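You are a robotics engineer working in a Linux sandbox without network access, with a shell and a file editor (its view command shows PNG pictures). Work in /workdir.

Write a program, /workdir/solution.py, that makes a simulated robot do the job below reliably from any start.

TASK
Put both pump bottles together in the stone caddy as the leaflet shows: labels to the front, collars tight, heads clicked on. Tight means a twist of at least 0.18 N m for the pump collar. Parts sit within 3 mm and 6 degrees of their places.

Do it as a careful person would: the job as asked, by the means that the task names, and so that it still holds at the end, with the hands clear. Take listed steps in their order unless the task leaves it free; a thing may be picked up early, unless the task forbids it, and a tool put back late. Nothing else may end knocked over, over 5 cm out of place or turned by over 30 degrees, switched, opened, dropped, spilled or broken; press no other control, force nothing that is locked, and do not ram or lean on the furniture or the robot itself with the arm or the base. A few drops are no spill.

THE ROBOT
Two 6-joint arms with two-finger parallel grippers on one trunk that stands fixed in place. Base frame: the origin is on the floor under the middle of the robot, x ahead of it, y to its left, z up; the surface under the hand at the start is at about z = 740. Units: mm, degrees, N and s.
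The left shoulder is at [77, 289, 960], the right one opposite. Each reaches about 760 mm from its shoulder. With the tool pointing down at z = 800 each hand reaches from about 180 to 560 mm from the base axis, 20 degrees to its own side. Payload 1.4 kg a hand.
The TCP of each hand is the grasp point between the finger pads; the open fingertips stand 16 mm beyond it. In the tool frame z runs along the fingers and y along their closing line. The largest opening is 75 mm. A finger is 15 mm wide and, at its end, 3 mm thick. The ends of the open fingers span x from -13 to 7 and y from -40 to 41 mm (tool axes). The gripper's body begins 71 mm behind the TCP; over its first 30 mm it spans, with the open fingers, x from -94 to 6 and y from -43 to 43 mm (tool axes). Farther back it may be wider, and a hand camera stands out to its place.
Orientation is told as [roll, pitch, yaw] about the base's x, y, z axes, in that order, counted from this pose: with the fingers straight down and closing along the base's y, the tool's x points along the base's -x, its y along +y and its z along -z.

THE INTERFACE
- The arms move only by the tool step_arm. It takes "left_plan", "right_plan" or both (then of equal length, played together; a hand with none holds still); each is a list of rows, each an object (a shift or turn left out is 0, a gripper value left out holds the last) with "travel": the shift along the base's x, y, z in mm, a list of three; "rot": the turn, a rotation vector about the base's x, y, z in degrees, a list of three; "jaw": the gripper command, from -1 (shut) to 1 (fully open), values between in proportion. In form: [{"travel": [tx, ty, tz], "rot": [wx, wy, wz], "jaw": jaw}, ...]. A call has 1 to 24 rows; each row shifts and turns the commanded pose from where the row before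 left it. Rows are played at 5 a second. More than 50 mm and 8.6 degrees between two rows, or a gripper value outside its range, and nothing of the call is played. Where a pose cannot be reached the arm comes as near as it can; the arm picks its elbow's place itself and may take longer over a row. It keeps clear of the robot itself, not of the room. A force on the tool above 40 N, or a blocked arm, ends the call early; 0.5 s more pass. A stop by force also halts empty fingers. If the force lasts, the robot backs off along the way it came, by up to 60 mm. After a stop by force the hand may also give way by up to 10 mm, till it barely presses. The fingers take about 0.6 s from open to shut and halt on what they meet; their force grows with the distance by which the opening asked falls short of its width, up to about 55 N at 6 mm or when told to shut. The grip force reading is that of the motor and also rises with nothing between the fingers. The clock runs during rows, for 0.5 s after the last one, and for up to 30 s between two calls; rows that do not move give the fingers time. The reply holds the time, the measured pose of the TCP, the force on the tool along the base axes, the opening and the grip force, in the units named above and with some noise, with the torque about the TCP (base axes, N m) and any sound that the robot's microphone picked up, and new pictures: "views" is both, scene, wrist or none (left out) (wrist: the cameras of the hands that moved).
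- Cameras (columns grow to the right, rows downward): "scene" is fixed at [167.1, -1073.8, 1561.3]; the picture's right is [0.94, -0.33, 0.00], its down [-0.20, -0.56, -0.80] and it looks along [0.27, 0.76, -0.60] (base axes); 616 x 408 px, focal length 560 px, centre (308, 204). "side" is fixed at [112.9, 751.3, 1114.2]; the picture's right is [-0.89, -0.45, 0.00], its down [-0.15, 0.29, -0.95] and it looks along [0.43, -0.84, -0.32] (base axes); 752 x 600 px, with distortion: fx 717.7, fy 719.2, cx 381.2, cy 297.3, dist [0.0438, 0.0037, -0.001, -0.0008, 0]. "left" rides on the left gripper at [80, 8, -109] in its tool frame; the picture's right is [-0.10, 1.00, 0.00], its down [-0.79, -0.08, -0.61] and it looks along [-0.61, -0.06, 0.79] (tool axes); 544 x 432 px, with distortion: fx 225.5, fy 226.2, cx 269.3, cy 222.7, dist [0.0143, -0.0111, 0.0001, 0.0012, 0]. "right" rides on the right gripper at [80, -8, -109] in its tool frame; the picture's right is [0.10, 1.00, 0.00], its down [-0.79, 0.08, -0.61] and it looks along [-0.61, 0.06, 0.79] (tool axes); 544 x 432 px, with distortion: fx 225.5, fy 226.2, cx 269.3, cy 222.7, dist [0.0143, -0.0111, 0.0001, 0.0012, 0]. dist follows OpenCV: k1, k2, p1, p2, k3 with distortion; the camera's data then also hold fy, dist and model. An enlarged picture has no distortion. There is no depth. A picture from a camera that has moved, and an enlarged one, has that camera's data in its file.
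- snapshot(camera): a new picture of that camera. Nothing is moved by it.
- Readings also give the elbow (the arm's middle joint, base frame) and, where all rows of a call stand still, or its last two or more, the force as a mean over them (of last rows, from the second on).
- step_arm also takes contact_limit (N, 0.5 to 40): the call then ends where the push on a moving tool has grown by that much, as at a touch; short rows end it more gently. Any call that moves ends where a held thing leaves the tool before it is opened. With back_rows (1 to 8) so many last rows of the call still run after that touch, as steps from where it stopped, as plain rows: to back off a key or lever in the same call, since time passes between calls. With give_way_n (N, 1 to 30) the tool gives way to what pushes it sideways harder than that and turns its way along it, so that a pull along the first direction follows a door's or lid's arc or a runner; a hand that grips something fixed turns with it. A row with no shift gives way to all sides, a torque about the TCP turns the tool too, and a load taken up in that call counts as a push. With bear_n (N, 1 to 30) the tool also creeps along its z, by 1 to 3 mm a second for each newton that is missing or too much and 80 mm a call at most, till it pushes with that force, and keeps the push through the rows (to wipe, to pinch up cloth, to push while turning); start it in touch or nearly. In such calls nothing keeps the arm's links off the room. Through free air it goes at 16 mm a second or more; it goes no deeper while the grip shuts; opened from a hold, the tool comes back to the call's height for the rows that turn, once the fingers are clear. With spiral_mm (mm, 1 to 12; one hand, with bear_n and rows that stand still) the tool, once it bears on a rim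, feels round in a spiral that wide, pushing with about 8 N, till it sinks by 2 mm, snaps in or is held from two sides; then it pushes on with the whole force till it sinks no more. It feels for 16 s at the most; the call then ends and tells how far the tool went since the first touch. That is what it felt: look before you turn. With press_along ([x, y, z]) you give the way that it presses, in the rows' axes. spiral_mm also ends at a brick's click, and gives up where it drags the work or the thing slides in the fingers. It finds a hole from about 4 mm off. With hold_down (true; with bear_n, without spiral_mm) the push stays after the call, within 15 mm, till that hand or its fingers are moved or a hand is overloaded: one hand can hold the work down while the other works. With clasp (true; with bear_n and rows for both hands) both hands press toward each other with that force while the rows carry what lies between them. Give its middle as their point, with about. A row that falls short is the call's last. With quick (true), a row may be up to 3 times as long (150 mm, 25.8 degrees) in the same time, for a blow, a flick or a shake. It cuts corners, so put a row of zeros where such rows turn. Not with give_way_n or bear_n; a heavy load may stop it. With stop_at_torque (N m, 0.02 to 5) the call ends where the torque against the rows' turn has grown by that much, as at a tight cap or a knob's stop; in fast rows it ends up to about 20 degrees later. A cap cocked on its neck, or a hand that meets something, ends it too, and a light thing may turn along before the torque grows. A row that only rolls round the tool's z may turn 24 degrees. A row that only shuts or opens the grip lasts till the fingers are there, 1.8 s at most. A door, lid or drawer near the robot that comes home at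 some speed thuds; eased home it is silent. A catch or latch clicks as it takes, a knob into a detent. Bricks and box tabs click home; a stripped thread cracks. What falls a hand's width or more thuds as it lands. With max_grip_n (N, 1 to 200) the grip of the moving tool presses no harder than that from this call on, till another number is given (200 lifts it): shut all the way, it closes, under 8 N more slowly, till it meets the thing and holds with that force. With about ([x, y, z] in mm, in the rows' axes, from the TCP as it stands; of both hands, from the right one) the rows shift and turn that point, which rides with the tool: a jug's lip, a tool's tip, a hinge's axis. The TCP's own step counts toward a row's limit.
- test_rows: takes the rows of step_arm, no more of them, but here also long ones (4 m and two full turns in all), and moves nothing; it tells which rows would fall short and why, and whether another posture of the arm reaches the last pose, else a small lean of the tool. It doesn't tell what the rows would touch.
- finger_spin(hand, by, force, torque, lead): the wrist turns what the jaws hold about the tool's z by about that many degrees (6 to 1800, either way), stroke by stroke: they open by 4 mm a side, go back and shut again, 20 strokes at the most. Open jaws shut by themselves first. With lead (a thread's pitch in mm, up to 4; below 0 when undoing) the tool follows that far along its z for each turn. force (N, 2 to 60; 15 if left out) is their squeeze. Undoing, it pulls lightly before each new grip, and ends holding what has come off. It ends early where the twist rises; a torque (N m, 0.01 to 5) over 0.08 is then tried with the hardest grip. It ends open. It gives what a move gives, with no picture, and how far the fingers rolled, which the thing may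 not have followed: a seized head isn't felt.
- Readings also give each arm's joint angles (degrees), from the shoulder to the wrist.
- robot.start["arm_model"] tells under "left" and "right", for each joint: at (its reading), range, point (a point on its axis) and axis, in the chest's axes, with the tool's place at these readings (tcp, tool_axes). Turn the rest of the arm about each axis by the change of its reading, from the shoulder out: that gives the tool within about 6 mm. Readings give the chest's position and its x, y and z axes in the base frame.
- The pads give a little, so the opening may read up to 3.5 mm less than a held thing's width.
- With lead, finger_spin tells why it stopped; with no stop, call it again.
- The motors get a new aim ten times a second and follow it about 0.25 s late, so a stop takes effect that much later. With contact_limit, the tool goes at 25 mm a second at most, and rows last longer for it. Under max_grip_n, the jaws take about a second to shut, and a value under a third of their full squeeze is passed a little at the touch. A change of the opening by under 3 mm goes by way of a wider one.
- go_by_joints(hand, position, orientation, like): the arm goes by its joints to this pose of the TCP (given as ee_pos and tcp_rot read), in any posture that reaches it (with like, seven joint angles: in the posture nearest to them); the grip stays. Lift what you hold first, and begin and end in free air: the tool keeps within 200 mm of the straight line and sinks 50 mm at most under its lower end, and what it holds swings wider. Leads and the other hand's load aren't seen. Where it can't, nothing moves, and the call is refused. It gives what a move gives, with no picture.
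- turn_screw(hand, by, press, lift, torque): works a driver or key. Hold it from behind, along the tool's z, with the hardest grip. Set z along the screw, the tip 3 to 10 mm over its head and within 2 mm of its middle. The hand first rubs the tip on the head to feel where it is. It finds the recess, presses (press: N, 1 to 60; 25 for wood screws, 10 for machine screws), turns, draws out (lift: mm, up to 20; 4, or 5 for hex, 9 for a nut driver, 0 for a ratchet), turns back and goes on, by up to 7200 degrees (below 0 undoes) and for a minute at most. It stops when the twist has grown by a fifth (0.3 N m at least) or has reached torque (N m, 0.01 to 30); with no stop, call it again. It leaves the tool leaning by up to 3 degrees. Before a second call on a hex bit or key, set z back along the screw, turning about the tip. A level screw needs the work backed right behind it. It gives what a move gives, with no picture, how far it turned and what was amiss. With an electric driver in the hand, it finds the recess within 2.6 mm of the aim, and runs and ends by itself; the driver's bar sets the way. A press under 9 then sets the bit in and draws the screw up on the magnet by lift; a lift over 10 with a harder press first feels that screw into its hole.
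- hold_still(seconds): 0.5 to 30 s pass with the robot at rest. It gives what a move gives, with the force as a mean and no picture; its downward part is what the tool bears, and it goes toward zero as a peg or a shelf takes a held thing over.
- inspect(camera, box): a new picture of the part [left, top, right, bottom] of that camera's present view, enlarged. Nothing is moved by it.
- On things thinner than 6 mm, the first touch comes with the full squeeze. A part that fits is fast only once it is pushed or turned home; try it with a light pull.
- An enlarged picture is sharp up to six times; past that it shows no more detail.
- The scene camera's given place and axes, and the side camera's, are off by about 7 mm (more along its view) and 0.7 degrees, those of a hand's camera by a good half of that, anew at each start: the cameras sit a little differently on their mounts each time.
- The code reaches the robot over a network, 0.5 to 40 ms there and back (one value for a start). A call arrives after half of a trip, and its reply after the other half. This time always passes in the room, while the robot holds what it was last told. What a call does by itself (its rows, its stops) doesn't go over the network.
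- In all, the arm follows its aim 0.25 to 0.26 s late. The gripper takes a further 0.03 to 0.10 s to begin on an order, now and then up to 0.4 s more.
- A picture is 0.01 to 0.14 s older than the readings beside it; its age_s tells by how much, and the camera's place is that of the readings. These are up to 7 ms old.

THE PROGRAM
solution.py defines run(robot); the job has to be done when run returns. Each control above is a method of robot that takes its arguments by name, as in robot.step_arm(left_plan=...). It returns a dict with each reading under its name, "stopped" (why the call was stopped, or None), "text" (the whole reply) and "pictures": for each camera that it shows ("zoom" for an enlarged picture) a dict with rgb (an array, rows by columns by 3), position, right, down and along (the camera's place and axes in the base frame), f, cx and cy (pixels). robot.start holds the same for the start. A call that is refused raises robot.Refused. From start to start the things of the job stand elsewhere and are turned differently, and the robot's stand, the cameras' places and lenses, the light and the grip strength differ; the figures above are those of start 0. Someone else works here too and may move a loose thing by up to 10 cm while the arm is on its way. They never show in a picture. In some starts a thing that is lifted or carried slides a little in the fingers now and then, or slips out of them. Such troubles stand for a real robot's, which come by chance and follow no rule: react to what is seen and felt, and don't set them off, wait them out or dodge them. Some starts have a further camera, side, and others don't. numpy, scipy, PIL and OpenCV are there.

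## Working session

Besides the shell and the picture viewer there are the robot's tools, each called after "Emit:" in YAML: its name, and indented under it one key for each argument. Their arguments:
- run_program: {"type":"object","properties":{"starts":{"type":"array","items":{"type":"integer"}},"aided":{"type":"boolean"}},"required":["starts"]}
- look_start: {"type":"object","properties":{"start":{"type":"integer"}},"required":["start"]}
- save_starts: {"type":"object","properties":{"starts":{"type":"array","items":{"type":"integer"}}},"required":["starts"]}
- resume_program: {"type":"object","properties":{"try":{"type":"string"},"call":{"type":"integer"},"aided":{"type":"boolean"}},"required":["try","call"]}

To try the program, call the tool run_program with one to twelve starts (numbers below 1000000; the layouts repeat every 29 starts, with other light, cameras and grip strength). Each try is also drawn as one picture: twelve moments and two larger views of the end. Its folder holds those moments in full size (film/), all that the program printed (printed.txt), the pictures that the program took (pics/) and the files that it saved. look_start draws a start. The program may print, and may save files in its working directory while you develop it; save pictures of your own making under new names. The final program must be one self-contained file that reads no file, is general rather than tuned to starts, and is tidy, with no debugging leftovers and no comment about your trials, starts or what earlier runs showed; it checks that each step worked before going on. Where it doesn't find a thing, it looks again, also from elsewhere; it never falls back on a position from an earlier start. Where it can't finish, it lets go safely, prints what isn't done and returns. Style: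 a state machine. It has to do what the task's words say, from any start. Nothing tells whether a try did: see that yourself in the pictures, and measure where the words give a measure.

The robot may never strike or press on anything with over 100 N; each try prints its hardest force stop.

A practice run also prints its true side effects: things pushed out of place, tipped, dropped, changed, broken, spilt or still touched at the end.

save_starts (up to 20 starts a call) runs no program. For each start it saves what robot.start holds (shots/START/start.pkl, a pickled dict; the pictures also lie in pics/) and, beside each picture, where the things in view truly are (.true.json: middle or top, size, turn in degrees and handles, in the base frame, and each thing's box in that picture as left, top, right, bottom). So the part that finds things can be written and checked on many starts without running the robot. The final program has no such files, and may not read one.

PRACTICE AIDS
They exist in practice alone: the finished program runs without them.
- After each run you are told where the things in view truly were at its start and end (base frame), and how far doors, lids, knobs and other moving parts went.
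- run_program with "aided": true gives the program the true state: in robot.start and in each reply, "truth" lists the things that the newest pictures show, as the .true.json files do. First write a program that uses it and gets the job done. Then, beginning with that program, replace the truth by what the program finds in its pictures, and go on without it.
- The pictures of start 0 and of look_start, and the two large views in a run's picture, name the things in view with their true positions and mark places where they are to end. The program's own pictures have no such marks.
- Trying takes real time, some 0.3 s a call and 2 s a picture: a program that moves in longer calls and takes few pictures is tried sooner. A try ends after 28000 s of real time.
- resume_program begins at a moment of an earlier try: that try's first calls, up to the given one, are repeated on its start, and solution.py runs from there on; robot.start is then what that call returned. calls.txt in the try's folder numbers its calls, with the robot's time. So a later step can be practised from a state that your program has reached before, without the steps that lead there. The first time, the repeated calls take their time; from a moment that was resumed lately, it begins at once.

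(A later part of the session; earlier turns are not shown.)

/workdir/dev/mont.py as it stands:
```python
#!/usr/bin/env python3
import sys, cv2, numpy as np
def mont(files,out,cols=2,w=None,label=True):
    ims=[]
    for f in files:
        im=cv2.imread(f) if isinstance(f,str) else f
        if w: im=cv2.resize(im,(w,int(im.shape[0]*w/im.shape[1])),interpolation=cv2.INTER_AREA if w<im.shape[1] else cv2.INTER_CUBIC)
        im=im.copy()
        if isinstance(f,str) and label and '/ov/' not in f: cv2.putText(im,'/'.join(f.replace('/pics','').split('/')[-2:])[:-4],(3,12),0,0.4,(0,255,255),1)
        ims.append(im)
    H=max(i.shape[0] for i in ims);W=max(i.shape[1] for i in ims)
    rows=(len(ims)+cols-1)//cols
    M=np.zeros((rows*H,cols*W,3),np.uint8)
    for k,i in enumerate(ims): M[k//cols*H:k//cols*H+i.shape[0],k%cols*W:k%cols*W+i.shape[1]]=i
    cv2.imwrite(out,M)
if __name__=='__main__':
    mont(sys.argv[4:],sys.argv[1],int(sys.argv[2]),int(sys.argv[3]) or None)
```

```bash
cd /workdir && cat src/70_job.py
```

```text
# ---------------------------------------------------------------------------- the job

POCKET_FLOOR = 8.0
STAND_WEIGHT = 5.0
THREAD_PITCH, THREAD_TURN, TIGHT_HEIGHT, TIGHT_TORQUE = 2.0, 1100.0, 96.0, 0.3
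SURVEY_POSTURES = np.array([(-22.0, -25, 100, 84, 0, 0), (-12, 5, 70, 82, 0, 0)])
PATIENCE = 36


class Job:
    """The state machine. Each state is a method that returns the next one; a setback leads to recover.

    The stacks hold what is in place in each pocket, from the bottle up. Fast are the collars found tight and the
    heads found clicked on and facing front. Patience runs out over the attempts since the last step forward.
    """

    def __init__(self, robot):
        self.robot, self.scene = robot, Scene(robot.start)
        self.rig = Rig(robot, self.scene)
        self.eyes = Eyes(self.rig, self.scene)
        self.finder, self.planner = Finder(self.eyes), Planner(self.scene)
        self.stacks, self.fast, self.clicked, self.pockets = {side: [] for side in BOTTLES}, set(), set(), {}
        self.caddy = self.stand = self.stand_home = self.side = self.move = self.arm = None
        self.patience = PATIENCE

    def run(self):
        state = self.survey
        while state:
            try:
                state = state()
            except (Setback, self.robot.Refused) as setback:
                print(f"Setback in {state.__name__}: {setback}.")
                self.patience -= 1
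                self.planner.unrest += 0.5
                state = self.recover if self.patience > 0 else self.finish

    # ---- helpers

    @property
    def socket(self):
        return (self.stacks[self.side] or [self.pockets[self.side]])[0]

    def host(self, thing):
        """What the part goes into or onto."""
        kind = FITTINGS[thing.kind].host.replace("bottle", self.side)
        return next(other for other in [self.caddy] + self.stacks[self.side] if other.kind == kind)

    def height(self, thing):
        return (inv(self.socket.pose) @ thing.pose)[2, 3]

    def advance(self):
        self.patience, self.planner.unrest = PATIENCE, 0.0

    def travel(self, arm, joints, gap=None):
        """Takes the other arm out of the way, and this one to the posture."""
        other = self.scene.other(arm)
        for self.arm, goal, width in ((other, other.rest, None), (arm, joints, gap)):
            if abs(self.arm.joints - goal).max() > 3 or self.arm is arm:
                way = self.planner.route(self.arm, goal, width or self.arm.gap)
                self.rig.drive(self.arm, way, 0.7 if self.arm.held else 1.0, width)

    def release(self):
        arm, hold = self.arm, self.move.hold
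        self.rig.open(arm, hold.width + 0.85 * hold.room)
        arm.held.attach(None)
        arm.held = None

    def lose(self, thing, reason):
        """Forgets a thing that is not where it should be."""
        for arm in self.scene.arms:
            arm.held = None if arm.held is thing else arm.held
        for stack in self.stacks.values():
            stack[:] = [part for part in stack if part is not thing]
        thing.attach(None)
        thing.trust = 0
        return Setback(f"the {thing.kind} {reason}")

    # ---- looking round

    def survey(self):
        for arm in self.scene.arms:
            self.eyes.find_fingers(arm, Picture(arm.camera, self.robot.start["pictures"][arm.name]))
            self.rig.drive(arm, [arm.rest])
        pictures = [self.rig.picture(camera) for camera in self.scene.fixed_cameras]
        for picture in pictures:
            self.finder.place_leaflet(picture)
        for picture in pictures:
            self.finder.scan(picture)
        for arm, posture in itertools.product(self.scene.arms, SURVEY_POSTURES):
            self.travel(arm, posture * (SIDE[arm.name], 1, 1, 1, 1, 1))
            picture = self.rig.picture(arm.camera)
            self.finder.scan(picture)
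            self.finder.place_leaflet(picture)
        return self.choose

    def search(self):
        """Looks from a new place: at a face that may be lettered, or for a thing that is missing."""
        random, normal = self.planner.random, UP
        unread = [thing for thing in self.scene.known() if len(thing.fronts) > 1]
        lost = [thing for kind in self.scene.missing() for thing in self.scene.lost(kind)]
        if unread:
            lettering, placed = LETTERING[unread[0].kind], unread[0].pose @ spin(Z, random.choice(unread[0].fronts))
            target, normal = apply(placed, lettering.points.mean((0, 1))), placed[:3, :3] @ lettering.normal
        elif lost and self.patience % 3:
            target = np.r_[random.normal(random.choice(lost).middle[:2], 40).clip(*WORK_AREA), TABLE + 30]
        else:
            target = np.r_[random.uniform(*WORK_AREA + [[80], [-120]]), TABLE + 30]
        arm, joints = self.planner.viewpoint(target, normal)
        self.travel(arm, joints, FULL_GAP)
        self.finder.scan(self.rig.picture(arm.camera))
        return self.choose

    def lay_out(self):
        """Notes where the bottles go, where the stand belongs, and how far the table is known to reach."""
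        belief, self.caddy = self.scene.belief, self.scene.known("caddy")[0]
        for side in BOTTLES:
            self.pockets[side] = Frame(belief, self.caddy, shift(x=POCKET_X[side], z=POCKET_FLOOR), np.zeros(6))
            self.planner.reserved.append((self.pockets[side], FINISHED_BOTTLE))
        for self.stand in self.scene.known("stand")[:1]:
            self.stand_home = Frame(belief, self.stand, np.eye(4), np.zeros(6))
            self.planner.reserved.append((self.stand_home, self.stand.blocks))
        places = np.array([thing.middle[:2] for thing in self.scene.known(*LOOKS)])
        self.planner.table = places.min(0) - (0, 60), places.max(0)
        return self.choose

    # ---- deciding

    def choose(self):
        self.patience -= 1
        if self.patience <= 0:
            return self.finish
        unsure = self.scene.missing() and self.patience > PATIENCE - 9
        if unsure or not self.scene.known("caddy") or any(len(thing.fronts) > 1 for thing in self.scene.known()):
            return self.search
        if not self.caddy:
            return self.lay_out
        for self.side, stack in self.stacks.items():
            if stack and stack[-1].kind == "collar" and stack[-1] not in self.fast:
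                return self.tighten
            if stack and stack[-1].kind == "head" and stack[-1] not in self.fast:
                return self.start(cheapest(self.planner.fitting(stack[-1], picks, self.socket.pose)
                                           for picks in self.planner.all_picks(stack[-1])))
        level = min(map(len, self.stacks.values()))
        sides = sorted((side for side in BOTTLES if len(self.stacks[side]) == level),
                       key=lambda side: -self.pockets[side].pose[0, 3])
        self.side = sides[0]
        awkward = [thing for thing in self.scene.loose(*PUMP_PARTS) if self.planner.is_awkward(thing)]
        fetch = cheapest(self.planner.plan(thing, self.socket.pose, level and thing.kind == PUMP_PARTS[level - 1])
                         for thing in awkward if level <= PUMP_PARTS.index(thing.kind) + 1)
        if fetch:
            return self.start(fetch)
        if self.stand and not self.stand_home.parent:
            back = cheapest(self.planner.putting(self.stand, picks, self.stand_home.pose)
                            for picks in self.planner.all_picks(self.stand))
            if back:
                return self.start(back)
        if level > len(PUMP_PARTS):
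            return self.review
        options = []
        for self.side in sides:
            moves = [self.planner.plan(thing, self.socket.pose, True)
                     for thing in self.scene.loose(((self.side,) + PUMP_PARTS)[level])]
            options += [(move.cost + FULL_TRUST - move.thing.trust, self.side, move) for move in moves if move]
            if any(cost < EASY for cost, _, _ in options):
                break
        _, self.side, move = min(options, key=lambda option: option[0], default=(0, self.side, None))
        return self.start(move)

    def start(self, move):
        self.move = move
        return self.approach if move else self.search

    # ---- taking and putting

    def approach(self):
        _, arm, thing, hold, grip, _, _ = self.move
        planned = thing.middle
        self.travel(arm, arm.joints_for(shift(z=HOVER) @ thing.pose @ grip), hold.width + hold.room)
        thing.unsettle((1.5, 1.5, 0, 0, 0, 1.5))
        if not self.eyes.look(arm.camera, thing)[0]:
            raise self.lose(thing, "is not where it was")
        if norm(thing.middle - planned) > 12:
            return self.choose
        self.rig.glide(arm, shift(z=HOVER - 12) @ thing.pose @ grip)
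        if hold != HOLDS[thing.kind][0] or thing.kind == "stand":
            self.eyes.look(arm.camera, thing)
            self.rig.settle(arm, shift(z=HOVER / 2) @ thing.pose @ grip)
        self.rig.glide(arm, shift(z=3) @ thing.pose @ grip)
        thing.unsettle((0.5, 0.5, 0, 0, 0, 0.5))
        if self.eyes.look(arm.camera, thing)[0] is False:
            raise self.lose(thing, "is not between the fingers")
        self.rig.settle(arm, thing.pose @ grip, tries=2)
        return self.grasp

    def grasp(self):
        _, arm, thing, hold, _, _, _ = self.move
        self.rig.grip(arm, hold.force)
        if not -4.5 < arm.gap - hold.width < 2.5:
            self.rig.open(arm, hold.width + hold.room)
            thing.unsettle((4, 4, 0, 0, 0, 6))
            raise Setback(f"the fingers did not close on the {thing.kind}")
        if thing is self.stand:
            self.stand_home.attach(None)
            self.rig.push(arm, arm.aim, STAND_WEIGHT, thing.middle)
            arm.aim = arm.joints
        arm.held = thing
        thing.attach(arm.tool)
        thing.loosen((0.7, 1.5, 0.7, 2, 3, 2), arm.tool.pose @ shift(*PAD))
        if thing in self.stacks[self.side]:
            self.eyes.find_held(arm)
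            return self.press
        self.lift()
        self.eyes.find_held(arm)
        return self.carry

    def lift(self):
        """Straight up, and with a part in the hand so far that it is out of any bottle below."""
        thing, height = self.arm.held, HOVER
        for pocket in self.pockets.values() if thing and thing.kind in FITTINGS else ():
            x, y, z = (inv(pocket.pose) @ thing.pose)[:3, 3]
            if math.hypot(x, y) < 30:
                height = max(HOVER / 2, FITTINGS[thing.kind].clear + 18 - z)
        self.rig.rise(self.arm, height)

    def carry(self):
        """Takes the part over its goal; if it sits otherwise in the fingers than planned, the plan is made anew."""
        _, arm, thing, hold, grip, goal, final = self.move
        if norm(unscrew(grip @ thing.local @ shift(z=hold.height)) - (0, 0, hold.height, 0, 0, 0)) > 7 or goal is None:
            self.patience -= 1
            move = self.planner.replan(arm, hold, self.socket.pose, final)
            if not move or self.patience <= 0:
                raise Setback(f"there is no place for the {thing.kind} in this grip")
            self.move = move
            return self.carry
        above = goal @ shift(z=FITTINGS[thing.kind].clear + 18) if final else shift(z=HOVER) @ goal
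        self.travel(arm, arm.joints_for(above @ grip))
        before = thing.local
        if not self.eyes.find_held(arm) and final:
            self.move = self.move._replace(goal=None, final=False)
            return self.carry
        if norm(rotvec(inv(before) @ thing.local)) > 5:
            return self.carry
        return self.insert if final else self.set_down

    def set_down(self):
        _, arm, thing, _, _, goal, _ = self.move
        self.rig.settle(arm, shift(z=7) @ goal @ inv(thing.local), tries=2)
        self.eyes.find_held(arm)
        self.rig.glide(arm, shift(z=-0.8) @ goal @ inv(thing.local), 0.1, touching=True)
        if thing is self.stand:
            self.rig.push(arm, arm.aim, -STAND_WEIGHT, thing.middle)
        self.release()
        thing.put(None, resting(thing.kind, thing.settled()[1], thing.middle), (3, 3, 0.3, 0.3, 0.3, 4))
        self.rig.rise(arm, HOVER)
        if not self.eyes.look(arm.camera, thing)[0]:
            raise self.lose(thing, "did not stay where it was put")
        if thing is self.stand and norm(unscrew(inv(self.stand_home.pose) @ thing.pose)) < 20:
            self.stand_home.attach(thing)
        return self.choose

    # ---- fitting

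    def over_socket(self, height, offset=(0, 0)):
        """The tool pose that holds the part at this height, in line with the mouth of its host till it is in."""
        thing = self.arm.held
        host, back = self.host(thing), inv(self.socket.pose)
        mouth = apply(back @ host.pose, [0, 0, host.blocks[-1].top])[:2] * (host is not self.caddy)
        mouth *= np.clip((height - FITTINGS[thing.kind].gate + 16) / 8, 0, 1)
        turn = 0 if thing.kind in FACING else heading((back @ self.move.goal)[:3, X])
        return self.socket.pose @ shift(*(mouth + offset), height) @ spin(Z, turn) @ inv(thing.local)

    def line_up(self, height, cameras):
        arm, thing = self.arm, self.arm.held
        self.rig.glide(arm, self.over_socket(height + 3))
        thing.loosen((0.5, 0.1, 0.5, 0.3, 1, 0.3), arm.tool.pose @ shift(*PAD))
        verdicts = [self.eyes.look(camera, self.host(thing), thing, also=self.stacks[self.side][:1]) for camera in cameras]
        for part, seen in zip((self.host(thing), thing), zip(*verdicts)):
            if False in seen and True not in seen:
                raise Setback(f"the {part.kind} is not seen where it should be")
        self.rig.settle(arm, self.over_socket(height))

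    def insert(self):
        """Lowers the part bit by bit, circling a little; where it sits on a rim it is lifted and lined up again."""
        arm, thing = self.arm, self.arm.held
        fitting, cameras = FITTINGS[thing.kind], [arm.camera] + self.scene.fixed_cameras
        self.caddy.unsettle((1, 1, 0, 0, 0, 0.5))
        self.line_up(fitting.clear + 12, cameras[:1])
        height, radius = fitting.gate + 3, 0.5
        self.line_up(height, cameras)
        while height > fitting.release:
            lower = max(height - 9, fitting.release)
            circle = np.linspace(0, 6 * math.pi, 13)[1:]
            offsets = radius * np.c_[np.cos(circle), np.sin(circle)] * (circle < circle[-1])[:, None]
            self.rig.trace(arm, [self.over_socket(*step) for step in zip(np.linspace(height, lower, 13)[1:], offsets)])
            height = lower
            if self.height(thing) > lower + 3:
                height, radius = self.height(thing) + 3, radius + 0.5
                if radius > 2.6:
                    raise Setback(f"the {thing.kind} does not go in")
                self.line_up(height, cameras)
        if thing.kind == "head":
            return self.press
        self.release()
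        return self.confirm

    def press(self):
        """Pushes the head straight down its stem, harder and harder, till it snaps on."""
        arm, head = self.arm, self.arm.held
        self.rig.glide(arm, self.over_socket(self.height(head)), 0.3, touching=True)
        for force in range(4, 33, 3):
            if head in self.clicked:
                break
            self.rig.push(arm, arm.joints_for(self.over_socket(self.height(head))), -force, head.pose[:3, 3])
            if "snap" in str(self.rig.reply.get("heard")):
                self.clicked.add(head)
        self.rig.drive(arm, [arm.joints_for(self.over_socket(self.height(head)))], 0.2, touching=True)
        self.release()
        return self.confirm

    def measure(self, thing, heights):
        """Finds at which of the heights in its bottle a part is; False if it is seen at none of them."""
        turn = spin(Z, heading((inv(self.socket.pose) @ thing.pose)[:3, X]))
        span = np.vstack([apply(self.socket.pose @ shift(z=z), thing.shape.points) for z in heights])
        picture = self.rig.picture(self.arm.camera, span[span[:, 2] > span[:, 2].max() - 130], 8)
        if not picture:
            return False
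        self.eyes.sight(picture, self.host(thing))

        def likelihood(height):
            thing.put(self.socket, shift(z=height) @ turn, (0.7, 0.7, 3, 1.5, 1.5, 3))
            fit = self.eyes.trial(picture, thing)
            return (fit.match if fit.share > 0.2 else 0.55) + 0.15 * (height == heights[0])

        likelihood(max(heights, key=likelihood))
        seen = [self.eyes.sight(picture, thing)]
        seen += [self.eyes.look(camera, thing, also=self.stacks[self.side][:1])[0] for camera in self.scene.fixed_cameras]
        return True in seen or False not in seen

    def confirm(self):
        """Sees whether the part has come to rest in its place."""
        thing, stack = self.move.thing, self.stacks[self.side]
        fitting = FITTINGS[thing.kind]
        self.rig.rise(self.arm, HOVER + 30 * (thing.kind == "collar"))
        if not self.measure(thing, [fitting.seat, *np.arange(fitting.seat + 7, fitting.gate + 4, 7)]):
            raise self.lose(thing, "is not seen in its place")
        high, turn = thing.local[2, 3] - fitting.seat, heading(thing.local[:3, X])
        if thing not in stack:
            if abs(high) > {"head": 8, "collar": 4}.get(thing.kind, 3) or angle(thing.local[:3, Z], UP) > 6:
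                thing.attach(None)
                raise Setback(f"the {thing.kind} does not sit right")
            stack.append(thing)
            self.advance()
        if thing.kind == "head" and (thing in self.clicked or high < 1.2) and abs(turn) < 3:
            self.fast.add(thing)
        return self.choose

    def twist(self, arc, at, degrees, torque, pace):
        """Turns the collar stroke by stroke along the arc of grips, from the one that the open hand is at.

        Returns the grip that the hand ends at, how far the collar turned, and whether the torque stopped it.
        """
        arm, hold, turned = self.arm, HOLDS["collar"][0], 0.0
        step = rotvec(arc[1] @ inv(arc[0]))[2]
        while True:
            falls = [shift(z=TIGHT_HEIGHT + 2.5 + THREAD_PITCH * step * index / 360) for index in range(len(arc))]
            postures = arm.joints_for(self.socket.pose @ falls @ arc)
            self.rig.drive(arm, postures[at::-1])
            self.rig.settle(arm, arm.tool_at(postures[0]), tries=2)
            self.rig.grip(arm, hold.force)
            if abs(arm.gap - hold.width) > 3:
                raise Setback("the fingers did not close on the collar")
            last = min(len(arc), 1 + math.ceil((degrees - turned) / abs(step)))
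            stopped = self.rig.drive(arm, postures[1:last], pace, touching=True, stop_at_torque=torque)
            at = norm(postures - arm.joints, axis=1).argmin()
            turned += abs(step) * (at if stopped else last - 1)
            self.rig.open(arm, hold.width + hold.room)
            if stopped or turned >= degrees - 1:
                return at, turned, "torque" in str(stopped)

    def tighten(self):
        """Screws the collar down till it holds the torque twice over; one that binds too high is undone again."""
        collar, hold = self.stacks[self.side][-1], HOLDS["collar"][0]
        arm, arc, entries = self.planner.stroke(collar, self.socket.pose @ shift(z=TIGHT_HEIGHT + 2.5))

        def around(index, above):
            return self.socket.pose @ shift(z=TIGHT_HEIGHT + 2.5 + above) @ arc[index]

        self.travel(arm, arm.joints_for(around(entries[0], 70)), hold.width + hold.room)
        self.caddy.unsettle((1, 1, 0, 0, 0, 0.5))
        for above in (35, 0):
            if True not in self.eyes.look(arm.camera, self.socket, collar):
                raise Setback("the collar is not seen where it should be")
            self.rig.glide(arm, around(entries[0], above))
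        self.eyes.look(arm.camera, collar)
        at, turned, tight = entries[0], 0.0, False
        for _ in range(4):
            if not tight and turned < 1.4 * THREAD_TURN:
                at, more, stopped = self.twist(arc, at, 1.5 * THREAD_TURN - turned, TIGHT_TORQUE, 0.8)
                at, last, tight = self.twist(arc, at, 24, TIGHT_TORQUE + 0.05, 0.2) if stopped else (at, 0, False)
                turned += more + last
        seated = self.measure(collar, [TIGHT_HEIGHT + 2]) and self.height(collar) < TIGHT_HEIGHT + 1.8
        if tight and not seated:
            at = len(arc) - 1 - self.twist(arc[::-1], len(arc) - 1 - at, turned + 120, 2 * TIGHT_TORQUE, 0.6)[0]
        way_out = entries[abs(entries - at).argmin()]
        self.rig.drive(arm, arm.joints_for(around(np.linspace(at, way_out, 1 + abs(at - way_out)).round().astype(int), 0)))
        self.rig.rise(arm, 70)
        if not (tight and seated):
            raise Setback("the collar did not come down tight")
        self.fast.add(collar)
        self.advance()
        return self.choose

    # ---- ending

    def recover(self):
        """Gets the hand clear, and takes stock of what it holds and of what lies where."""
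        arm = self.arm or self.scene.arms[0]
        self.rig.play(arm, [{}])
        if arm.held and arm.gap < 1.8:
            self.lose(arm.held, "left the hand")
        if not arm.held and arm.squeezing:
            self.rig.open(arm, max(arm.gap + 12, 40))
        self.lift()
        if self.caddy:
            self.caddy.unsettle((4, 4, 0, 0, 0, 2))
            self.caddy.trust = min(self.caddy.trust, FULL_TRUST - 1)
        for camera in self.scene.fixed_cameras + [arm.camera]:
            self.finder.scan(self.rig.picture(camera))
        if not arm.held:
            return self.choose
        found = self.eyes.find_held(arm) and self.caddy.trust > 0 and self.planner.unrest < 1.5
        self.move = self.move._replace(goal=None, final=self.move.final and found)
        return self.carry

    def review(self):
        """A last look at both bottles, with the hands out of the way."""
        self.travel(self.arm, self.arm.rest, FULL_GAP)
        for stack in self.stacks.values():
            head = stack[-1]
            head.unsettle((0.3, 0.3, 1, 0, 0, 2))
            seen = [self.eyes.look(camera, head, stack[0])[0] for camera in self.scene.fixed_cameras]
            if True in seen and abs(heading(head.local[:3, X])) > 4.5:
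                self.fast.remove(head)
                return self.choose
        return self.finish

    def finish(self):
        """Puts down what is held, takes the hands away, and tells what is not done."""
        for arm in sorted(self.scene.arms, key=lambda each: each is not self.arm):
            with contextlib.suppress(Setback, self.robot.Refused):
                if arm.held:
                    self.let_go(arm)
            with contextlib.suppress(Setback, self.robot.Refused):
                self.rig.drive(arm, self.planner.route(arm, arm.rest, arm.gap))
        undone = [f"the {kind} is not in place in the {side} bottle's pocket" for side, stack in self.stacks.items()
                  for kind in (("bottle",) + PUMP_PARTS)[len(stack):]]
        undone += [f"the {part.kind} of the {side} bottle is not fast" for side, stack in self.stacks.items()
                   for part in stack if part.kind in ("collar", "head") and part not in self.fast]
        if self.stand and not self.stand_home.parent:
            undone.append("the stand is not back in its place")
        print("Not done: " + "; ".join(undone) + "." if undone else "Both pump bottles are put together.")

    def let_go(self, arm):
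        """Lowers the held thing, over a free place if one can be reached, till it touches down."""
        with contextlib.suppress(Setback):
            move = self.planner.replan(arm, self.move.hold, None, False)
            if move:
                self.travel(arm, arm.joints_for(shift(z=HOVER) @ move.goal @ move.grip))
        clearance = apply(arm.held.pose, arm.held.shape.points)[:, 2].min() - TABLE
        self.rig.glide(arm, shift(z=-clearance) @ arm.tool.pose, touching=True, contact_limit=20)
        self.release()
        self.rig.rise(arm, HOVER)


def run(robot):
    Job(robot).run()
```

```bash
cd /workdir && cat dev/B dev/L dev/ov.sh; ls dev tmp; wc dev/*.py; cat dev/debug.py 2>/dev/null | head -200
```

```text
#!/bin/bash
cd /workdir; python dev/build.py dev/wrap.py dev/state.py dev/trace.py "$@"
#!/bin/bash
# L run_start [regex] : compact log
sed -E 's/(left|right) joints allow a turn about the tool.s z of: \[[^]]*\]//; s/ +/ /g' /workdir/runs/$1/log.txt | grep -E "${2:-.}" | cut -c1-${W:-210}
#!/bin/bash
# ov.sh dir cols width n1 n2 ...
d=$1;c=$2;w=$3;shift 3;f=();for n in "$@"; do f+=($(printf "$d/ov/%03d.jpg" $((10#$n)))); done
python /workdir/dev/mont.py /workdir/tmp/a.png $c $w "${f[@]}"
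dev:
B
L
aid.py
build.py
errs.py
fake.py
layouts.py
lg.py
lib.py
mont.py
ov.sh
params.json
params.py
shapefit.py
state.py
sub.py
t.py
t1.py
top.py
trace.py
truecam.py
truecam2.py
wrap.py

tmp:
004_start0.png
004_start10.png
004_start5.png
004_start9.png
005_start0.png
a.png
b.png
c.png
faces.pkl
fit_barrel.png
fit_bottle.png
fit_caddy.png
fit_collar.png
fit_head.png
fit_piston.png
fit_spring.png
fit_stand.png
n.txt
o
o1
o2
s.py
t.py
t1
t2.py
t3.py
t4.py
t5.py
t6.py
t7.py
t8.py
t9.py
   27    88  1457 dev/aid.py
    6    31   410 dev/build.py
   25    79  1597 dev/errs.py
   17    53  1147 dev/fake.py
    6    18   231 dev/layouts.py
    8    21   353 dev/lg.py
   10    22   498 dev/lib.py
   17    61   879 dev/mont.py
   22    69  2541 dev/params.py
   81   242  4484 dev/shapefit.py
   23   105  1263 dev/state.py
    9    29   446 dev/sub.py
   38    91  2344 dev/t.py
   29    97  1594 dev/t1.py
   17    54  1049 dev/top.py
   24    96  1805 dev/trace.py
   61   218  3170 dev/truecam.py
   40   149  2948 dev/truecam2.py
   46   216  3219 dev/wrap.py
  506  1739 31435 total
```

```bash
cd /workdir && W=200 dev/L 023_start9 '.' | sed -n '1,400p' | awk '$1>=45 && $1<=135' | grep -v blob | head -150
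```

```text
(no output)
```

```bash
cd /workdir && cat dev/wrap.py dev/trace.py dev/state.py dev/build.py dev/lib.py dev/sub.py; W=200 dev/L 023_start9 '.' | sed -n '100,110p'
```

```text
import os as _os, time as _time, pickle as _pickle
np.set_printoptions(precision=1,suppress=True,linewidth=220)
class DEV:
    f=None;n=0;calls=0;truth={};t=0;pics=True;raw=False
def log(*a):
    if DEV.f is None: DEV.f=open('log.txt','w');_os.makedirs('ov',exist_ok=True)
    print(f'[{DEV.calls} t{DEV.t:.0f} c{_time.process_time():.0f}]',*[round(float(x),2) if isinstance(x,(float,np.floating)) else x for x in a],file=DEV.f,flush=True)
KIND={'stone caddy':'caddy','hand wash bottle':'amber','dish soap bottle':'green','pump barrel':'barrel','pump spring':'spring','pump piston':'piston','pump collar':'collar','pump head':'head','pump stand':'stand'}
class Spy:
    def __init__(s,robot): s._r=robot;s.start=robot.start;s.Refused=robot.Refused;DEV.truth=robot.start.get('truth') or []
    def __getattr__(s,name):
        def call(**kw):
            r=getattr(s._r,name)(**kw);DEV.calls+=1;DEV.t=r.get('time',DEV.t);DEV.last=r
            if r.get('pictures'): DEV.truth=r.get('truth') or []
            if name=='step_arm':
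                h='left' if 'left_plan' in kw else 'right';rows=kw[h+'_plan']
                extra=[l for l in r['text'].splitlines() if not l.startswith(('left_','right_','time','chest'))]
                log('   ',h,len(rows),'rows',np.sum([x.get('travel',[0,0,0]) for x in rows],0),{k:v for k,v in kw.items() if 'plan' not in k} or '','->',np.array(r[h+'_ee_pos']),'F',np.array(r[h+'_contact_force']),'T',r[h+'_ft_torque'],'gap',r[h+'_finger_gap'],r[h+'_grasp_force'],'STOP '+str(r['stopped']) if r['stopped'] else '',' | '.join(extra)[:400])
            return r
        return call
def true_of(thing):
    c=[t for t in DEV.truth if KIND.get(t['name'])==thing.kind]
    return min(c,key=lambda t:norm(t['centre']-thing.middle)) if c else None
def centre_of(thing):
    p=apply(thing.pose,thing.shape.points);return thing.middle
def tell(thing):
    t=true_of(thing);T=thing.pose
    return f"{thing.kind} at {thing.middle} tilt {angle(T[:3,2],UP):.1f} yaw {heading(T[:3,0]):.1f}"+(f" TRUE d={thing.middle-t['centre']} tilt {t.get('tilt')} yaw {t['yaw']}" if t else '')
def overlay(picture,fit,label,coil=False):
    im=(fit.picture.smooth.clip(0,255).astype(np.uint8) if coil else picture.rgb)[...,::-1].copy()
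    t=fit.trace;found=getattr(fit,'found',None)
    if found is None or len(found)!=len(t.pixels): found=np.zeros(len(t.pixels),bool)
    for x,o,f in zip(t.pixels,t.outer,found): cv2.circle(im,tuple(int(v) for v in np.round(x)),1,((0,255,0) if o else (255,255,0)) if f else ((0,0,255) if o else (255,0,255)),-1)
    cv2.putText(im,label,(3,18),0,.6,(0,255,255),2);return im
_fit=Eyes.fit
def _devfit(self,picture,frame,shape,hidden):
    fit=_fit(self,picture,frame,shape,hidden);DEV.n+=1;kind=getattr(frame,'kind','fingers')
    label=f'{DEV.n} {picture.camera.name} {kind} m{fit.match:.2f} s{fit.share:.2f} x{fit.surprise:.0f}'
    if DEV.pics: log('  fit',label,'step',fit.step,f'scale {fit.scale:.1f}');cv2.imwrite(f'ov/{DEV.n:03d}.jpg',overlay(picture,fit,label,shape.coiled and 'COIL' in _os.environ),[1,88])
    ab=fit.absorb
    def absorb():
        ab()
        if kind!='fingers': log('      ',tell(frame))
    fit.absorb=absorb
    return fit
Eyes.fit=_devfit
def _traced(name):
    f=getattr(Job,name)
    def g(self,*a):
        log('==',name)
        if name in('choose','insert','tighten','recover','press','grasp'): _os.makedirs('st',exist_ok=True);dump_state(self,f'st/{DEV.calls}_{name}.pkl')
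        try: r=f(self,*a)
        except Exception as e: log('SETBACK',name,str(e)[:200]);raise
        if r and r.__name__ in('approach',) or name=='carry' and r.__name__=='carry':
            m=self.move
            if m.goal is not None: log('MOVE',m.thing.kind,self.side,m.arm.name,'hold',HOLDS[m.thing.kind].index(m.hold),'cost',m.cost,'final',m.final,'lean',angle(m.grip[:3,2],-UP)*np.sign(-m.grip[2,0]),'from',m.thing.middle.round(),'to',m.goal[:2,3].round(),'pick',m.arm.joints_for(m.thing.pose@m.grip).round())
        if name in('confirm','tighten'): t=self.stacks[self.side][-1];log('SEAT',t.kind,unscrew(t.local),'tilt',angle(t.local[:3,2],UP),t in self.fast)
        if name in('survey','search','recover'): log('KNOWN',dict(self.scene.missing()),*[f'{t.kind[:3]}{t.middle[:2].astype(int)}t{t.trust}'+('?' if len(t.fronts)>1 else '') for t in self.scene.known() if not t.parent])
        return r
    g.__name__=name;setattr(Job,name,g)
for _n in 'survey search choose approach grasp carry set_down insert press confirm tighten recover review finish'.split(): _traced(_n)
_guesses=Finder.guesses
def _g(self,picture,wide,tone,blob,*a):
    r=_guesses(self,picture,wide,tone,blob,*a);log('  blob',wide.camera.name,tone,wide.on_level(np.argwhere(blob).mean(0)[::-1],750)[:2].round(),blob.sum(),[(x.kind,int(x.value),int(angle(x.placed[:3,2],UP))) for x in r]);return r
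Finder.guesses=_g
def run(robot):
    import traceback
    job=Job(Spy(robot))
    try: job.run()
    except Exception: log(traceback.format_exc());print(traceback.format_exc()[-300:])
def _names():
    g=globals();d={k:v for k,v in g.items() if isinstance(v,type) and v.__module__==Belief.__module__}
    d.update({'shape:'+k:v for k,v in SHAPES.items()});return d
def dump_state(obj,path):
    ids={id(v):k for k,v in _names().items()}
    class P(_pickle.Pickler):
        def persistent_id(s,o):
            if isinstance(o,Spy): return 'robot'
            if isinstance(o,dict) and 'pictures' in o: return 'reply'
            return ids.get(id(o))
    P(open(path,'wb')).dump(obj)
def load_state(path,robot=None):
    d=_names();d['robot']=robot;d['reply']=robot and robot.start
    class U(_pickle.Unpickler):
        def persistent_load(s,k): return d[k]
    return U(open(path,'rb')).load()
def resume(path,robot):
    job=load_state('/workdir/runs/'+path,Spy(robot))
    if 'left_ee_pos' in robot.start:
        for a in job.scene.arms: a.follow(a.reading(robot.start));a.aim=a.joints;a.gap=robot.start[a.name+'_finger_gap']
    return job
def truths(*words):
    return ' '.join(f"{t['name'].split()[-1]} {[int(v) for v in t['centre']]} z{[int(v) for v in t.get('foot_top_z',[])]} y{t['yaw']:.0f} t{t.get('tilt')};" for t in DEV.last.get('truth',[]) if any(w in t['name'] for w in words) and (t['centre'][2]>780 or 'caddy' in t['name']))
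#!/usr/bin/env python3
"""build.py [extra dev files...]  -> solution.py (no args: the clean final program)"""
import glob,sys
s=''.join(open(f).read() for f in sorted(glob.glob('/workdir/src/*.py'))).rstrip('\n')+'\n'
for f in sys.argv[1:]: s+='\n\n'+(open(f).read() if f.endswith('.py') else f)+'\n'
compile(s,'solution.py','exec');open('/workdir/solution.py','w').write(s);print(len(s.splitlines()),'lines')
import glob as _g
for _f in sorted(_g.glob('/workdir/src/*.py')): exec(compile(open(_f).read(),_f,'exec'))
np.set_printoptions(precision=2,suppress=True,linewidth=200)
def true_pose(k,t):
    T=shift(*t['centre'][:2],740)@spin(Z,t['yaw'])
    if k=='head': T=T@shift(y=10.5)
    if k=='barrel':
        T=spin(Z,t['yaw'])@spin(X,84);low=apply(T,SHAPES['barrel'].points)[:,2].min();m=apply(T,SHAPES['barrel'].middle)
        T=shift(t['centre'][0]-m[0],t['centre'][1]-m[1],TABLE-low)@T
    return T
def sub(f,*pairs):
    f='/workdir/'+f;s=open(f).read()
    for a,b in zip(pairs[::2],pairs[1::2]):
        assert s.count(a)==1,(f,s.count(a),a[:70]);s=s.replace(a,b)
    open(f,'w').write(s)
def between(f,a,b,new):
    """replace from marker a up to (not including) marker b"""
    f='/workdir/'+f;s=open(f).read();assert s.count(a)==1,(f,s.count(a),a);i=s.index(a);j=s.index(b,i+len(a)) if b else len(s)
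    open(f,'w').write(s[:i]+new+s[j:])
[49 t21 c13] green at [551.2 156. 794.3] tilt 0.1 yaw -69.2 TRUE d=[-3.8 0. 0.3] tilt 0 yaw -70.0
[50 t21 c13] fit 39 left amber m0.79 s0.96 x1 step [ 1.5 1.2 -1.3 0.2 -0.2 0.1] scale 2.4
[50 t21 c13] amber at [646.6 67.2 794.1] tilt 0.1 yaw -49.5 TRUE d=[-3.4 -0.8 0.1] tilt 0 yaw -49.0
[51 t21 c13] fit 40 left head m0.92 s1.00 x0 step [-0.1 0.2 -0.4 -0. -0. -0. ] scale 2.8
[51 t21 c13] head at [575. 287.3 752.2] tilt 0.1 yaw -84.0 TRUE d=[-4. 0.3 0.2] tilt 0 yaw -84.0
[52 t21 c13] fit 41 left head m0.88 s1.00 x0 step [0.2 0. 0. 0. 0. 0. ] scale 3.2
[52 t21 c13] head at [469.6 188.6 752.3] tilt 0.1 yaw -156.6 TRUE d=[-4.4 -0.4 0.3] tilt 0 yaw -157.0
[53 t21 c14] fit 42 left piston m0.89 s1.00 x1 step [ 0.2 -3.2 -2.2 -0. -0. -1.4] scale 2.1
[53 t21 c14] piston at [ 624.8 -189.3 763.9] tilt 0.0 yaw 26.7 TRUE d=[-3.2 -1.3 -0.1] tilt 0 yaw -141.0
[54 t21 c14] fit 43 left spring m0.80 s1.00 x0 step [-0.3 -1.7 -1.5 -0.1 -0.1 -1. ] scale 2.2
[54 t21 c14] spring at [ 595.4 -110. 752.8] tilt 0.0 yaw 48.1 TRUE d=[-3.6 -1. -0.2] tilt 0 yaw -177.0
```

```bash
cd /workdir && cat > dev/R <<'EOF'
#!/bin/bash
# R run_start from to [regex]
W=${W:-200} /workdir/dev/L $1 "${4:-.}" | awk -v a=$2 -v b=$3 '{n=substr($1,2)+0; if (n>=a && n<=b) print}'
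EOF
chmod +x dev/R; dev/R 023_start9 56 100 | grep -v blob
```

```text
[56 t21 c14] fit 45 left spring m0.95 s1.00 x1 step [ 0.3 1. 0.6 -0. -0.2 -1.1] scale 3.1
[56 t21 c14] spring at [ 358.3 -128. 753. ] tilt 0.1 yaw 45.0 TRUE d=[-4.7 -3. 0. ] tilt 0 yaw 5.0
[57 t21 c14] fit 46 left barrel m0.84 s1.00 x1 step [-0.6 0.1 1.2 -0. 0. -0. ] scale 2.2
[57 t21 c14] barrel at [ 501.2 -429.2 751.6] tilt 83.8 yaw -120.5 TRUE d=[-3.8 -3.2 -0.4] tilt 84 yaw -121.0
[58 t26 c16] left 6 rows [-136. 96.7 -103.4] -> [ 231.6 330.5 1002.4] F [0.2 0.2 0.2] T [0.03, -0.02, -0.02] gap 74.9 0.0 
[59 t28 c16] right 6 rows [-13.4 97.1 78.5] -> [ 220.4 -233.3 1080.9] F [-0.8 -1.1 -3.1] T [0.02, -0.06, 0.01] gap 75.1 0.0 
[61 t28 c17] fit 47 right caddy m0.97 s1.00 x2 step [ 0. -0.1 0.2 0.3 0.4 -2.3] scale 2.1
[61 t28 c17] caddy at [ 510.3 -139.6 755. ] tilt 0.3 yaw -93.7 TRUE d=[-3.7 -2.6 -1. ] tilt 0 yaw -94.0
[62 t28 c17] fit 48 right spring m0.85 s1.00 x5 step [ 0.9 -2.9 -2.1 0.3 0.2 1. ] scale 2.9
[62 t28 c17] spring at [ 360.1 -126.9 752.9] tilt 0.0 yaw 45.5 TRUE d=[-2.9 -1.9 -0.1] tilt 0 yaw 5.0
[64 t32 c19] right 5 rows [149.3 0.1 25.3] -> [ 370. -236.6 1106.5] F [-2.7 -0.6 -4.2] T [0.04, -0.03, 0.04] gap 75.1 0.1 
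[66 t32 c20] fit 49 right head m1.00 s1.00 x1 step [-0. 0.6 -0.2 -0.3 -0.2 -0.3] scale 2.2
[66 t32 c20] head at [576.5 287. 752.2] tilt 0.2 yaw -84.2 TRUE d=[-2.5 0. 0.2] tilt 0 yaw -84.0
[66 t32 c22] KNOWN {} lea[ 875 -129]t3 sta[ 619 -367]t3 gre[552 155]t3 amb[648 66]t3 bar[ 501 -428]t3 bar[ 365 -393]t3 col[436 104]t3 col[398 5]t3 hea[576 287]t3 hea[470 188]t3 pis[ 409 -160]t3 pis[ 6
[66 t32 c22] == choose
[66 t32 c22] == choose
[66 t32 c23] MOVE spring amber right hold 0 cost 1.5 final False lean 30.0 from [ 596. -110. 753.] to [400. -68.] pick [22. 62. 62. 28. 13. 26.]
[66 t32 c23] == approach
[67 t39 c23] right 11 rows [ 225.8 130.6 -298.9] -> [ 594.5 -102.8 811.9] F [-3.5 -1.6 1.6] T [0.01, 0.05, 0.02] gap 30.6 0.2 
[68 t39 c23] fit 50 right spring m0.90 s1.00 x1 step [ 2. -3.4 0.4 0. -0.2 0.3] scale 5.0
[68 t39 c23] spring at [ 597.2 -109.9 752.8] tilt 0.1 yaw 48.2 TRUE d=[-1.8 -0.9 -0.2] tilt 0 yaw -177.0
[69 t40 c23] right 2 rows [ 4.3 -1.6 -13.2] -> [ 598.7 -104.9 796.5] F [-5.3 -2. 0.1] T [0.01, 0.03, 0.01] gap 30.6 0.2 
[70 t41 c23] right 3 rows [ 0.6 -0.2 -25.3] -> [ 600.7 -103.3 771.3] F [-3.5 -1.6 0.6] T [-0.01, -0.01, -0.02] gap 30.6 0.0 
[71 t41 c23] fit 51 right spring m0.94 s0.61 x6 step [-2.3 0.4 2.2 0.1 -0.2 -0. ] scale 9.1
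[71 t41 c23] spring at [ 596.6 -110.6 752.8] tilt 0.1 yaw 48.1 TRUE d=[-2.4 -1.6 -0.2] tilt 0 yaw -177.0
[72 t42 c23] right 1 rows [-2. -2.4 -1.1] -> [ 597.8 -106.1 766. ] F [ 5.3 2.1 -1.1] T [0.02, 0.01, 0.0] gap 30.6 0.1 
[73 t43 c23] right 1 rows [ 0.2 -0.3 1.6] -> [ 599.5 -107. 768.8] F [-2.2 0. -1.1] T [-0.01, 0.0, -0.01] gap 30.6 0.1 
[73 t43 c23] == grasp
[74 t45 c23] right 1 rows [0 0 0] {'max_grip_n': 10} -> [ 599.1 -107.1 768.8] F [ 2.4 2. -1. ] T [0.02, 0.01, -0.01] gap 16.5 12.7 
[75 t47 c23] right 4 rows [-0.3 0.3 40. ] -> [ 598.9 -107.4 807.3] F [-8.1 -2.5 -0.6] T [0.04, -0.06, -0.01] gap 16.5 11.8 
[76 t47 c23] fit 52 right spring m0.91 s0.58 x1 step [-0.6 0.2 1.9 1.1 1.3 -0.3] scale 8.5
[76 t47 c23] spring at [ 597.3 -111.7 794.4] tilt 1.4 yaw 47.8 TRUE d=[-1.7 -2.7 0.4] tilt 0 yaw -177.0
[76 t47 c23] == carry
[77 t50 c23] right 11 rows [-199.6 45.6 -0.9] -> [399.2 -60.3 810.1] F [ 3.5 2. -1.3] T [0.02, 0.01, 0.02] gap 16.5 11.3 
[78 t50 c24] fit 53 right spring m0.91 s0.59 x1 step [-1.1 1.6 1.1 0. -0.4 0.1] scale 8.8
[78 t50 c24] spring at [397.5 -67.1 799.9] tilt 1.9 yaw 47.8 TRUE d=[-4.5 -0.1 3.9] tilt 1 yaw -177.0
[78 t50 c24] == set_down
[79 t51 c24] right 4 rows [ 2.1 -0.9 -37.6] -> [401.3 -62.4 772.9] F [-0.2 0.9 2.4] T [-0.02, 0.05, 0.01] gap 16.5 12.0 
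[80 t52 c24] right 1 rows [-0.1 0.2 -0.7] -> [400.8 -62.2 771.4] F [0.9 1.1 1.4] T [-0.03, 0.03, 0.04] gap 16.5 12.0 
[81 t52 c24] fit 54 right spring m0.56 s0.63 x1 step [-0.3 0.3 -1.7 -0.9 -0.6 -0.4] scale 8.7
[82 t52 c24] fit 55 right spring m0.76 s0.47 x1 step [ 2. -1.6 -2.5 1. -1.3 -0. ] scale 1.5
[82 t52 c24] fit 56 right spring m0.56 s0.52 x2 step [ 4.9 -5.4 -1.1 -4.9 -5.2 -0.2] scale 1.5
[82 t52 c24] fit 57 right spring m0.58 s0.84 x2 step [-4.9 5.9 2.1 6.3 5.7 -0.1] scale 1.5
[82 t52 c24] fit 58 right spring m0.61 s0.89 x3 step [-4.3 7.6 -0.4 8.6 2.7 -0.3] scale 1.5
[82 t52 c24] fit 59 right spring m0.58 s0.83 x3 step [-2.7 5.3 -5.4 1.1 -0.8 0.3] scale 1.5
[82 t52 c24] fit 60 right spring m0.71 s0.67 x1 step [-0.3 2.1 -4.3 2.3 -1. -0.3] scale 1.5
[82 t52 c24] fit 61 right spring m0.64 s0.66 x0 step [-0.3 -0.3 1.6 -0.6 -0.7 0.4] scale 1.5
[82 t52 c24] fit 62 right spring m0.48 s0.55 x1 step [ 2.4 -3.2 -0.2 -2.6 -3.1 0.3] scale 1.6
[82 t52 c24] fit 63 right spring m0.62 s0.64 x3 step [-2.3 2.3 8.4 -2.9 -1.8 0.3] scale 1.6
[82 t52 c24] fit 64 right spring m0.65 s0.50 x2 step [-2.1 1.9 6.5 3.1 4.1 0.1] scale 1.6
[82 t52 c24] fit 65 right spring m0.80 s0.68 x2 step [-1.3 1.8 5. 3.1 -0.6 0.5] scale 1.6
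[82 t52 c24] fit 66 right spring m0.83 s0.72 x1 step [-1.4 1.4 3.3 -1.5 -2.5 0.1] scale 1.6
[82 t52 c24] fit 67 right spring m0.73 s0.78 x2 step [-0.6 0.6 1.4 -6.6 -6.8 -0.5] scale 1.6
[82 t52 c24] fit 68 right spring m0.73 s0.63 x2 step [-2.6 1.1 3.1 -6.3 -0.5 0.4] scale 1.6
[82 t52 c24] fit 69 right spring m0.57 s0.94 x4 step [ 6.3 -8.1 -3.1 1.5 2.2 -0.1] scale 1.6
[82 t52 c24] fit 70 right spring m0.83 s0.72 x1 step [-1.4 1.4 3.3 -1.5 -2.5 0.1] scale 1.6
[82 t52 c24] fit 71 right spring m0.83 s0.72 x1 step [-1.4 1.4 3.3 -1.5 -2.5 0.1] scale 1.6
[82 t52 c24] spring at [397.9 -69.2 769.3] tilt 57.5 yaw 61.9 TRUE d=[-6.1 -1.2 11.3] tilt 1 yaw -177.0
[83 t52 c24] fit 72 right spring m0.66 s0.78 x1 step [-0.3 0. -0.3 -0.8 0.4 0. ] scale 9.6
[83 t52 c24] spring at [397.5 -69.3 769.3] tilt 57.1 yaw 62.2 TRUE d=[-6.5 -1.3 11.3] tilt 1 yaw -177.0
[83 t52 c24] SETBACK set_down the right arm does not reach
[83 t52 c24] == recover
[84 t53 c24] right 1 rows [0 0 0] -> [400.8 -62.3 771.4] F [-0.1 0.6 1.5] T [-0.03, 0.01, -0.02] gap 16.5 11.6 
[85 t54 c24] right 4 rows [-0.2 0.3 39.9] -> [401.5 -62.4 808.2] F [ 0.3 -0.3 -1.4] T [0.02, 0.0, 0.0] gap 16.5 11.8 
[87 t54 c24] fit 73 scene caddy m0.95 s1.00 x8 step [-12.9 2.1 9.7 -0.2 0.5 -0.1] scale 2.3
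[87 t54 c24] caddy at [ 511.7 -140.7 755.1] tilt 0.2 yaw -93.6 TRUE d=[-2.3 -3.7 -0.9] tilt 0 yaw -94.0
[91 t54 c25] fit 74 right spring m0.31 s0.75 x1 step [-1.1 1.7 0.5 1.4 0.7 0.1] scale 8.8
[92 t54 c25] fit 75 right spring m0.99 s0.78 x3 step [ 5.6 -7.3 0.6 -11.3 -9.4 0.1] scale 1.5
[92 t54 c25] fit 76 right spring m0.73 s0.76 x2 step [-0.7 -2.1 -0.8 -0.9 4.5 0.9] scale 1.6
[92 t54 c25] fit 77 right spring m0.74 s0.68 x1 step [ 1.5 0.7 -1. 2.1 -3.8 -0.5] scale 1.6
[92 t54 c25] fit 78 right spring m0.72 s0.62 x2 step [ 4.8 -3.6 -3.2 -5.1 -8.1 -0.9] scale 1.6
[92 t54 c25] fit 79 right spring m0.75 s0.56 x2 step [ 1.5 0.6 -1.8 7. 4. -1.7] scale 1.6
[92 t54 c25] fit 80 right spring m0.76 s0.56 x2 step [ 4.4 -3.4 -2. -5.7 -5.8 -1. ] scale 1.6
[92 t54 c25] fit 81 right spring m0.67 s0.60 x3 step [ 5.2 -4.7 -3.7 -1.6 -5.6 -0.4] scale 1.6
[92 t54 c25] fit 82 right spring m0.78 s0.60 x5 step [ 4.5 -4.5 -2. 9.1 5.3 -0.6] scale 1.6
[92 t54 c25] fit 83 right spring m0.76 s0.66 x3 step [ 4.2 -4.8 -3.4 2.3 1.6 -0.3] scale 1.6
[92 t54 c25] fit 84 right spring m0.74 s0.71 x3 step [ 5.4 -7.2 -4.8 -7.2 -4.4 -0.2] scale 1.6
[92 t54 c25] fit 85 right spring m0.98 s0.81 x2 step [ 1.7 -2.3 3.5 7.1 4.8 0. ] scale 1.6
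[92 t54 c25] fit 86 right spring m0.98 s0.81 x1 step [ 3.4 -4.8 2.9 -4.6 -4.2 0.7] scale 1.6
[92 t54 c25] fit 87 right spring m0.71 s0.76 x5 step [ 3.6 -4.8 5.7 10. 6.6 0.3] scale 1.5
[92 t54 c25] fit 88 right spring m0.72 s0.72 x5 step [ 4.8 -5.8 6.6 4.7 -1.8 1.3] scale 1.5
[92 t54 c25] fit 89 right spring m0.68 s0.70 x5 step [ 5.6 -6.6 7.7 -4.5 -9. 1.3] scale 1.5
[92 t54 c25] fit 90 right spring m0.98 s0.81 x2 step [ 1.7 -2.3 3.5 7.1 4.8 0. ] scale 1.6
[92 t54 c25] fit 91 right spring m0.98 s0.81 x2 step [ 1.7 -2.3 3.5 7.1 4.8 0. ] scale 1.6
[92 t54 c25] spring at [404.5 -70.3 803.2] tilt 110.7 yaw 97.9 TRUE d=[ 0.5 -2.3 9.2] tilt 1 yaw -177.0
[93 t54 c25] fit 92 right spring m0.48 s0.78 x0 step [ 0. 0.1 -0.4 0.6 -0.6 -0.1] scale 9.2
[93 t54 c25] KNOWN {} lea[ 875 -129]t3 sta[ 619 -367]t3 gre[552 155]t3 amb[647 66]t3 bar[ 501 -428]t3 bar[ 365 -393]t3 col[436 104]t3 col[398 4]t3 hea[576 286]t3 hea[470 188]t3 pis[ 409 -160]t3 pis[ 6
[93 t54 c25] == carry
[93 t54 c26] SETBACK carry there is no place for the spring in this grip
[93 t54 c26] == recover
[94 t57 c26] right 1 rows [0 0 0] -> [401.6 -62.3 808.3] F [ 0.5 0.5 -1.3] T [0.02, -0.01, 0.0] gap 16.5 12.3 
[95 t58 c26] right 4 rows [-0.2 0.3 39.9] -> [402.2 -60.5 847.5] F [-1.2 -0.5 -0.5] T [0.03, -0.01, 0.04] gap 16.5 12.1 
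[97 t58 c26] fit 93 scene caddy m0.95 s1.00 x7 step [-13.4 1.7 9.3 -0.2 0.4 -0.2] scale 2.3
[97 t58 c26] caddy at [ 511.7 -140.7 755.2] tilt 0.2 yaw -93.6 TRUE d=[-2.3 -3.7 -0.8] tilt 0 yaw -94.0
```

```bash
cd /workdir && dev/ov.sh runs/023_start9 3 544 51 52 53 54 74 72
```

```text
(no output)
```

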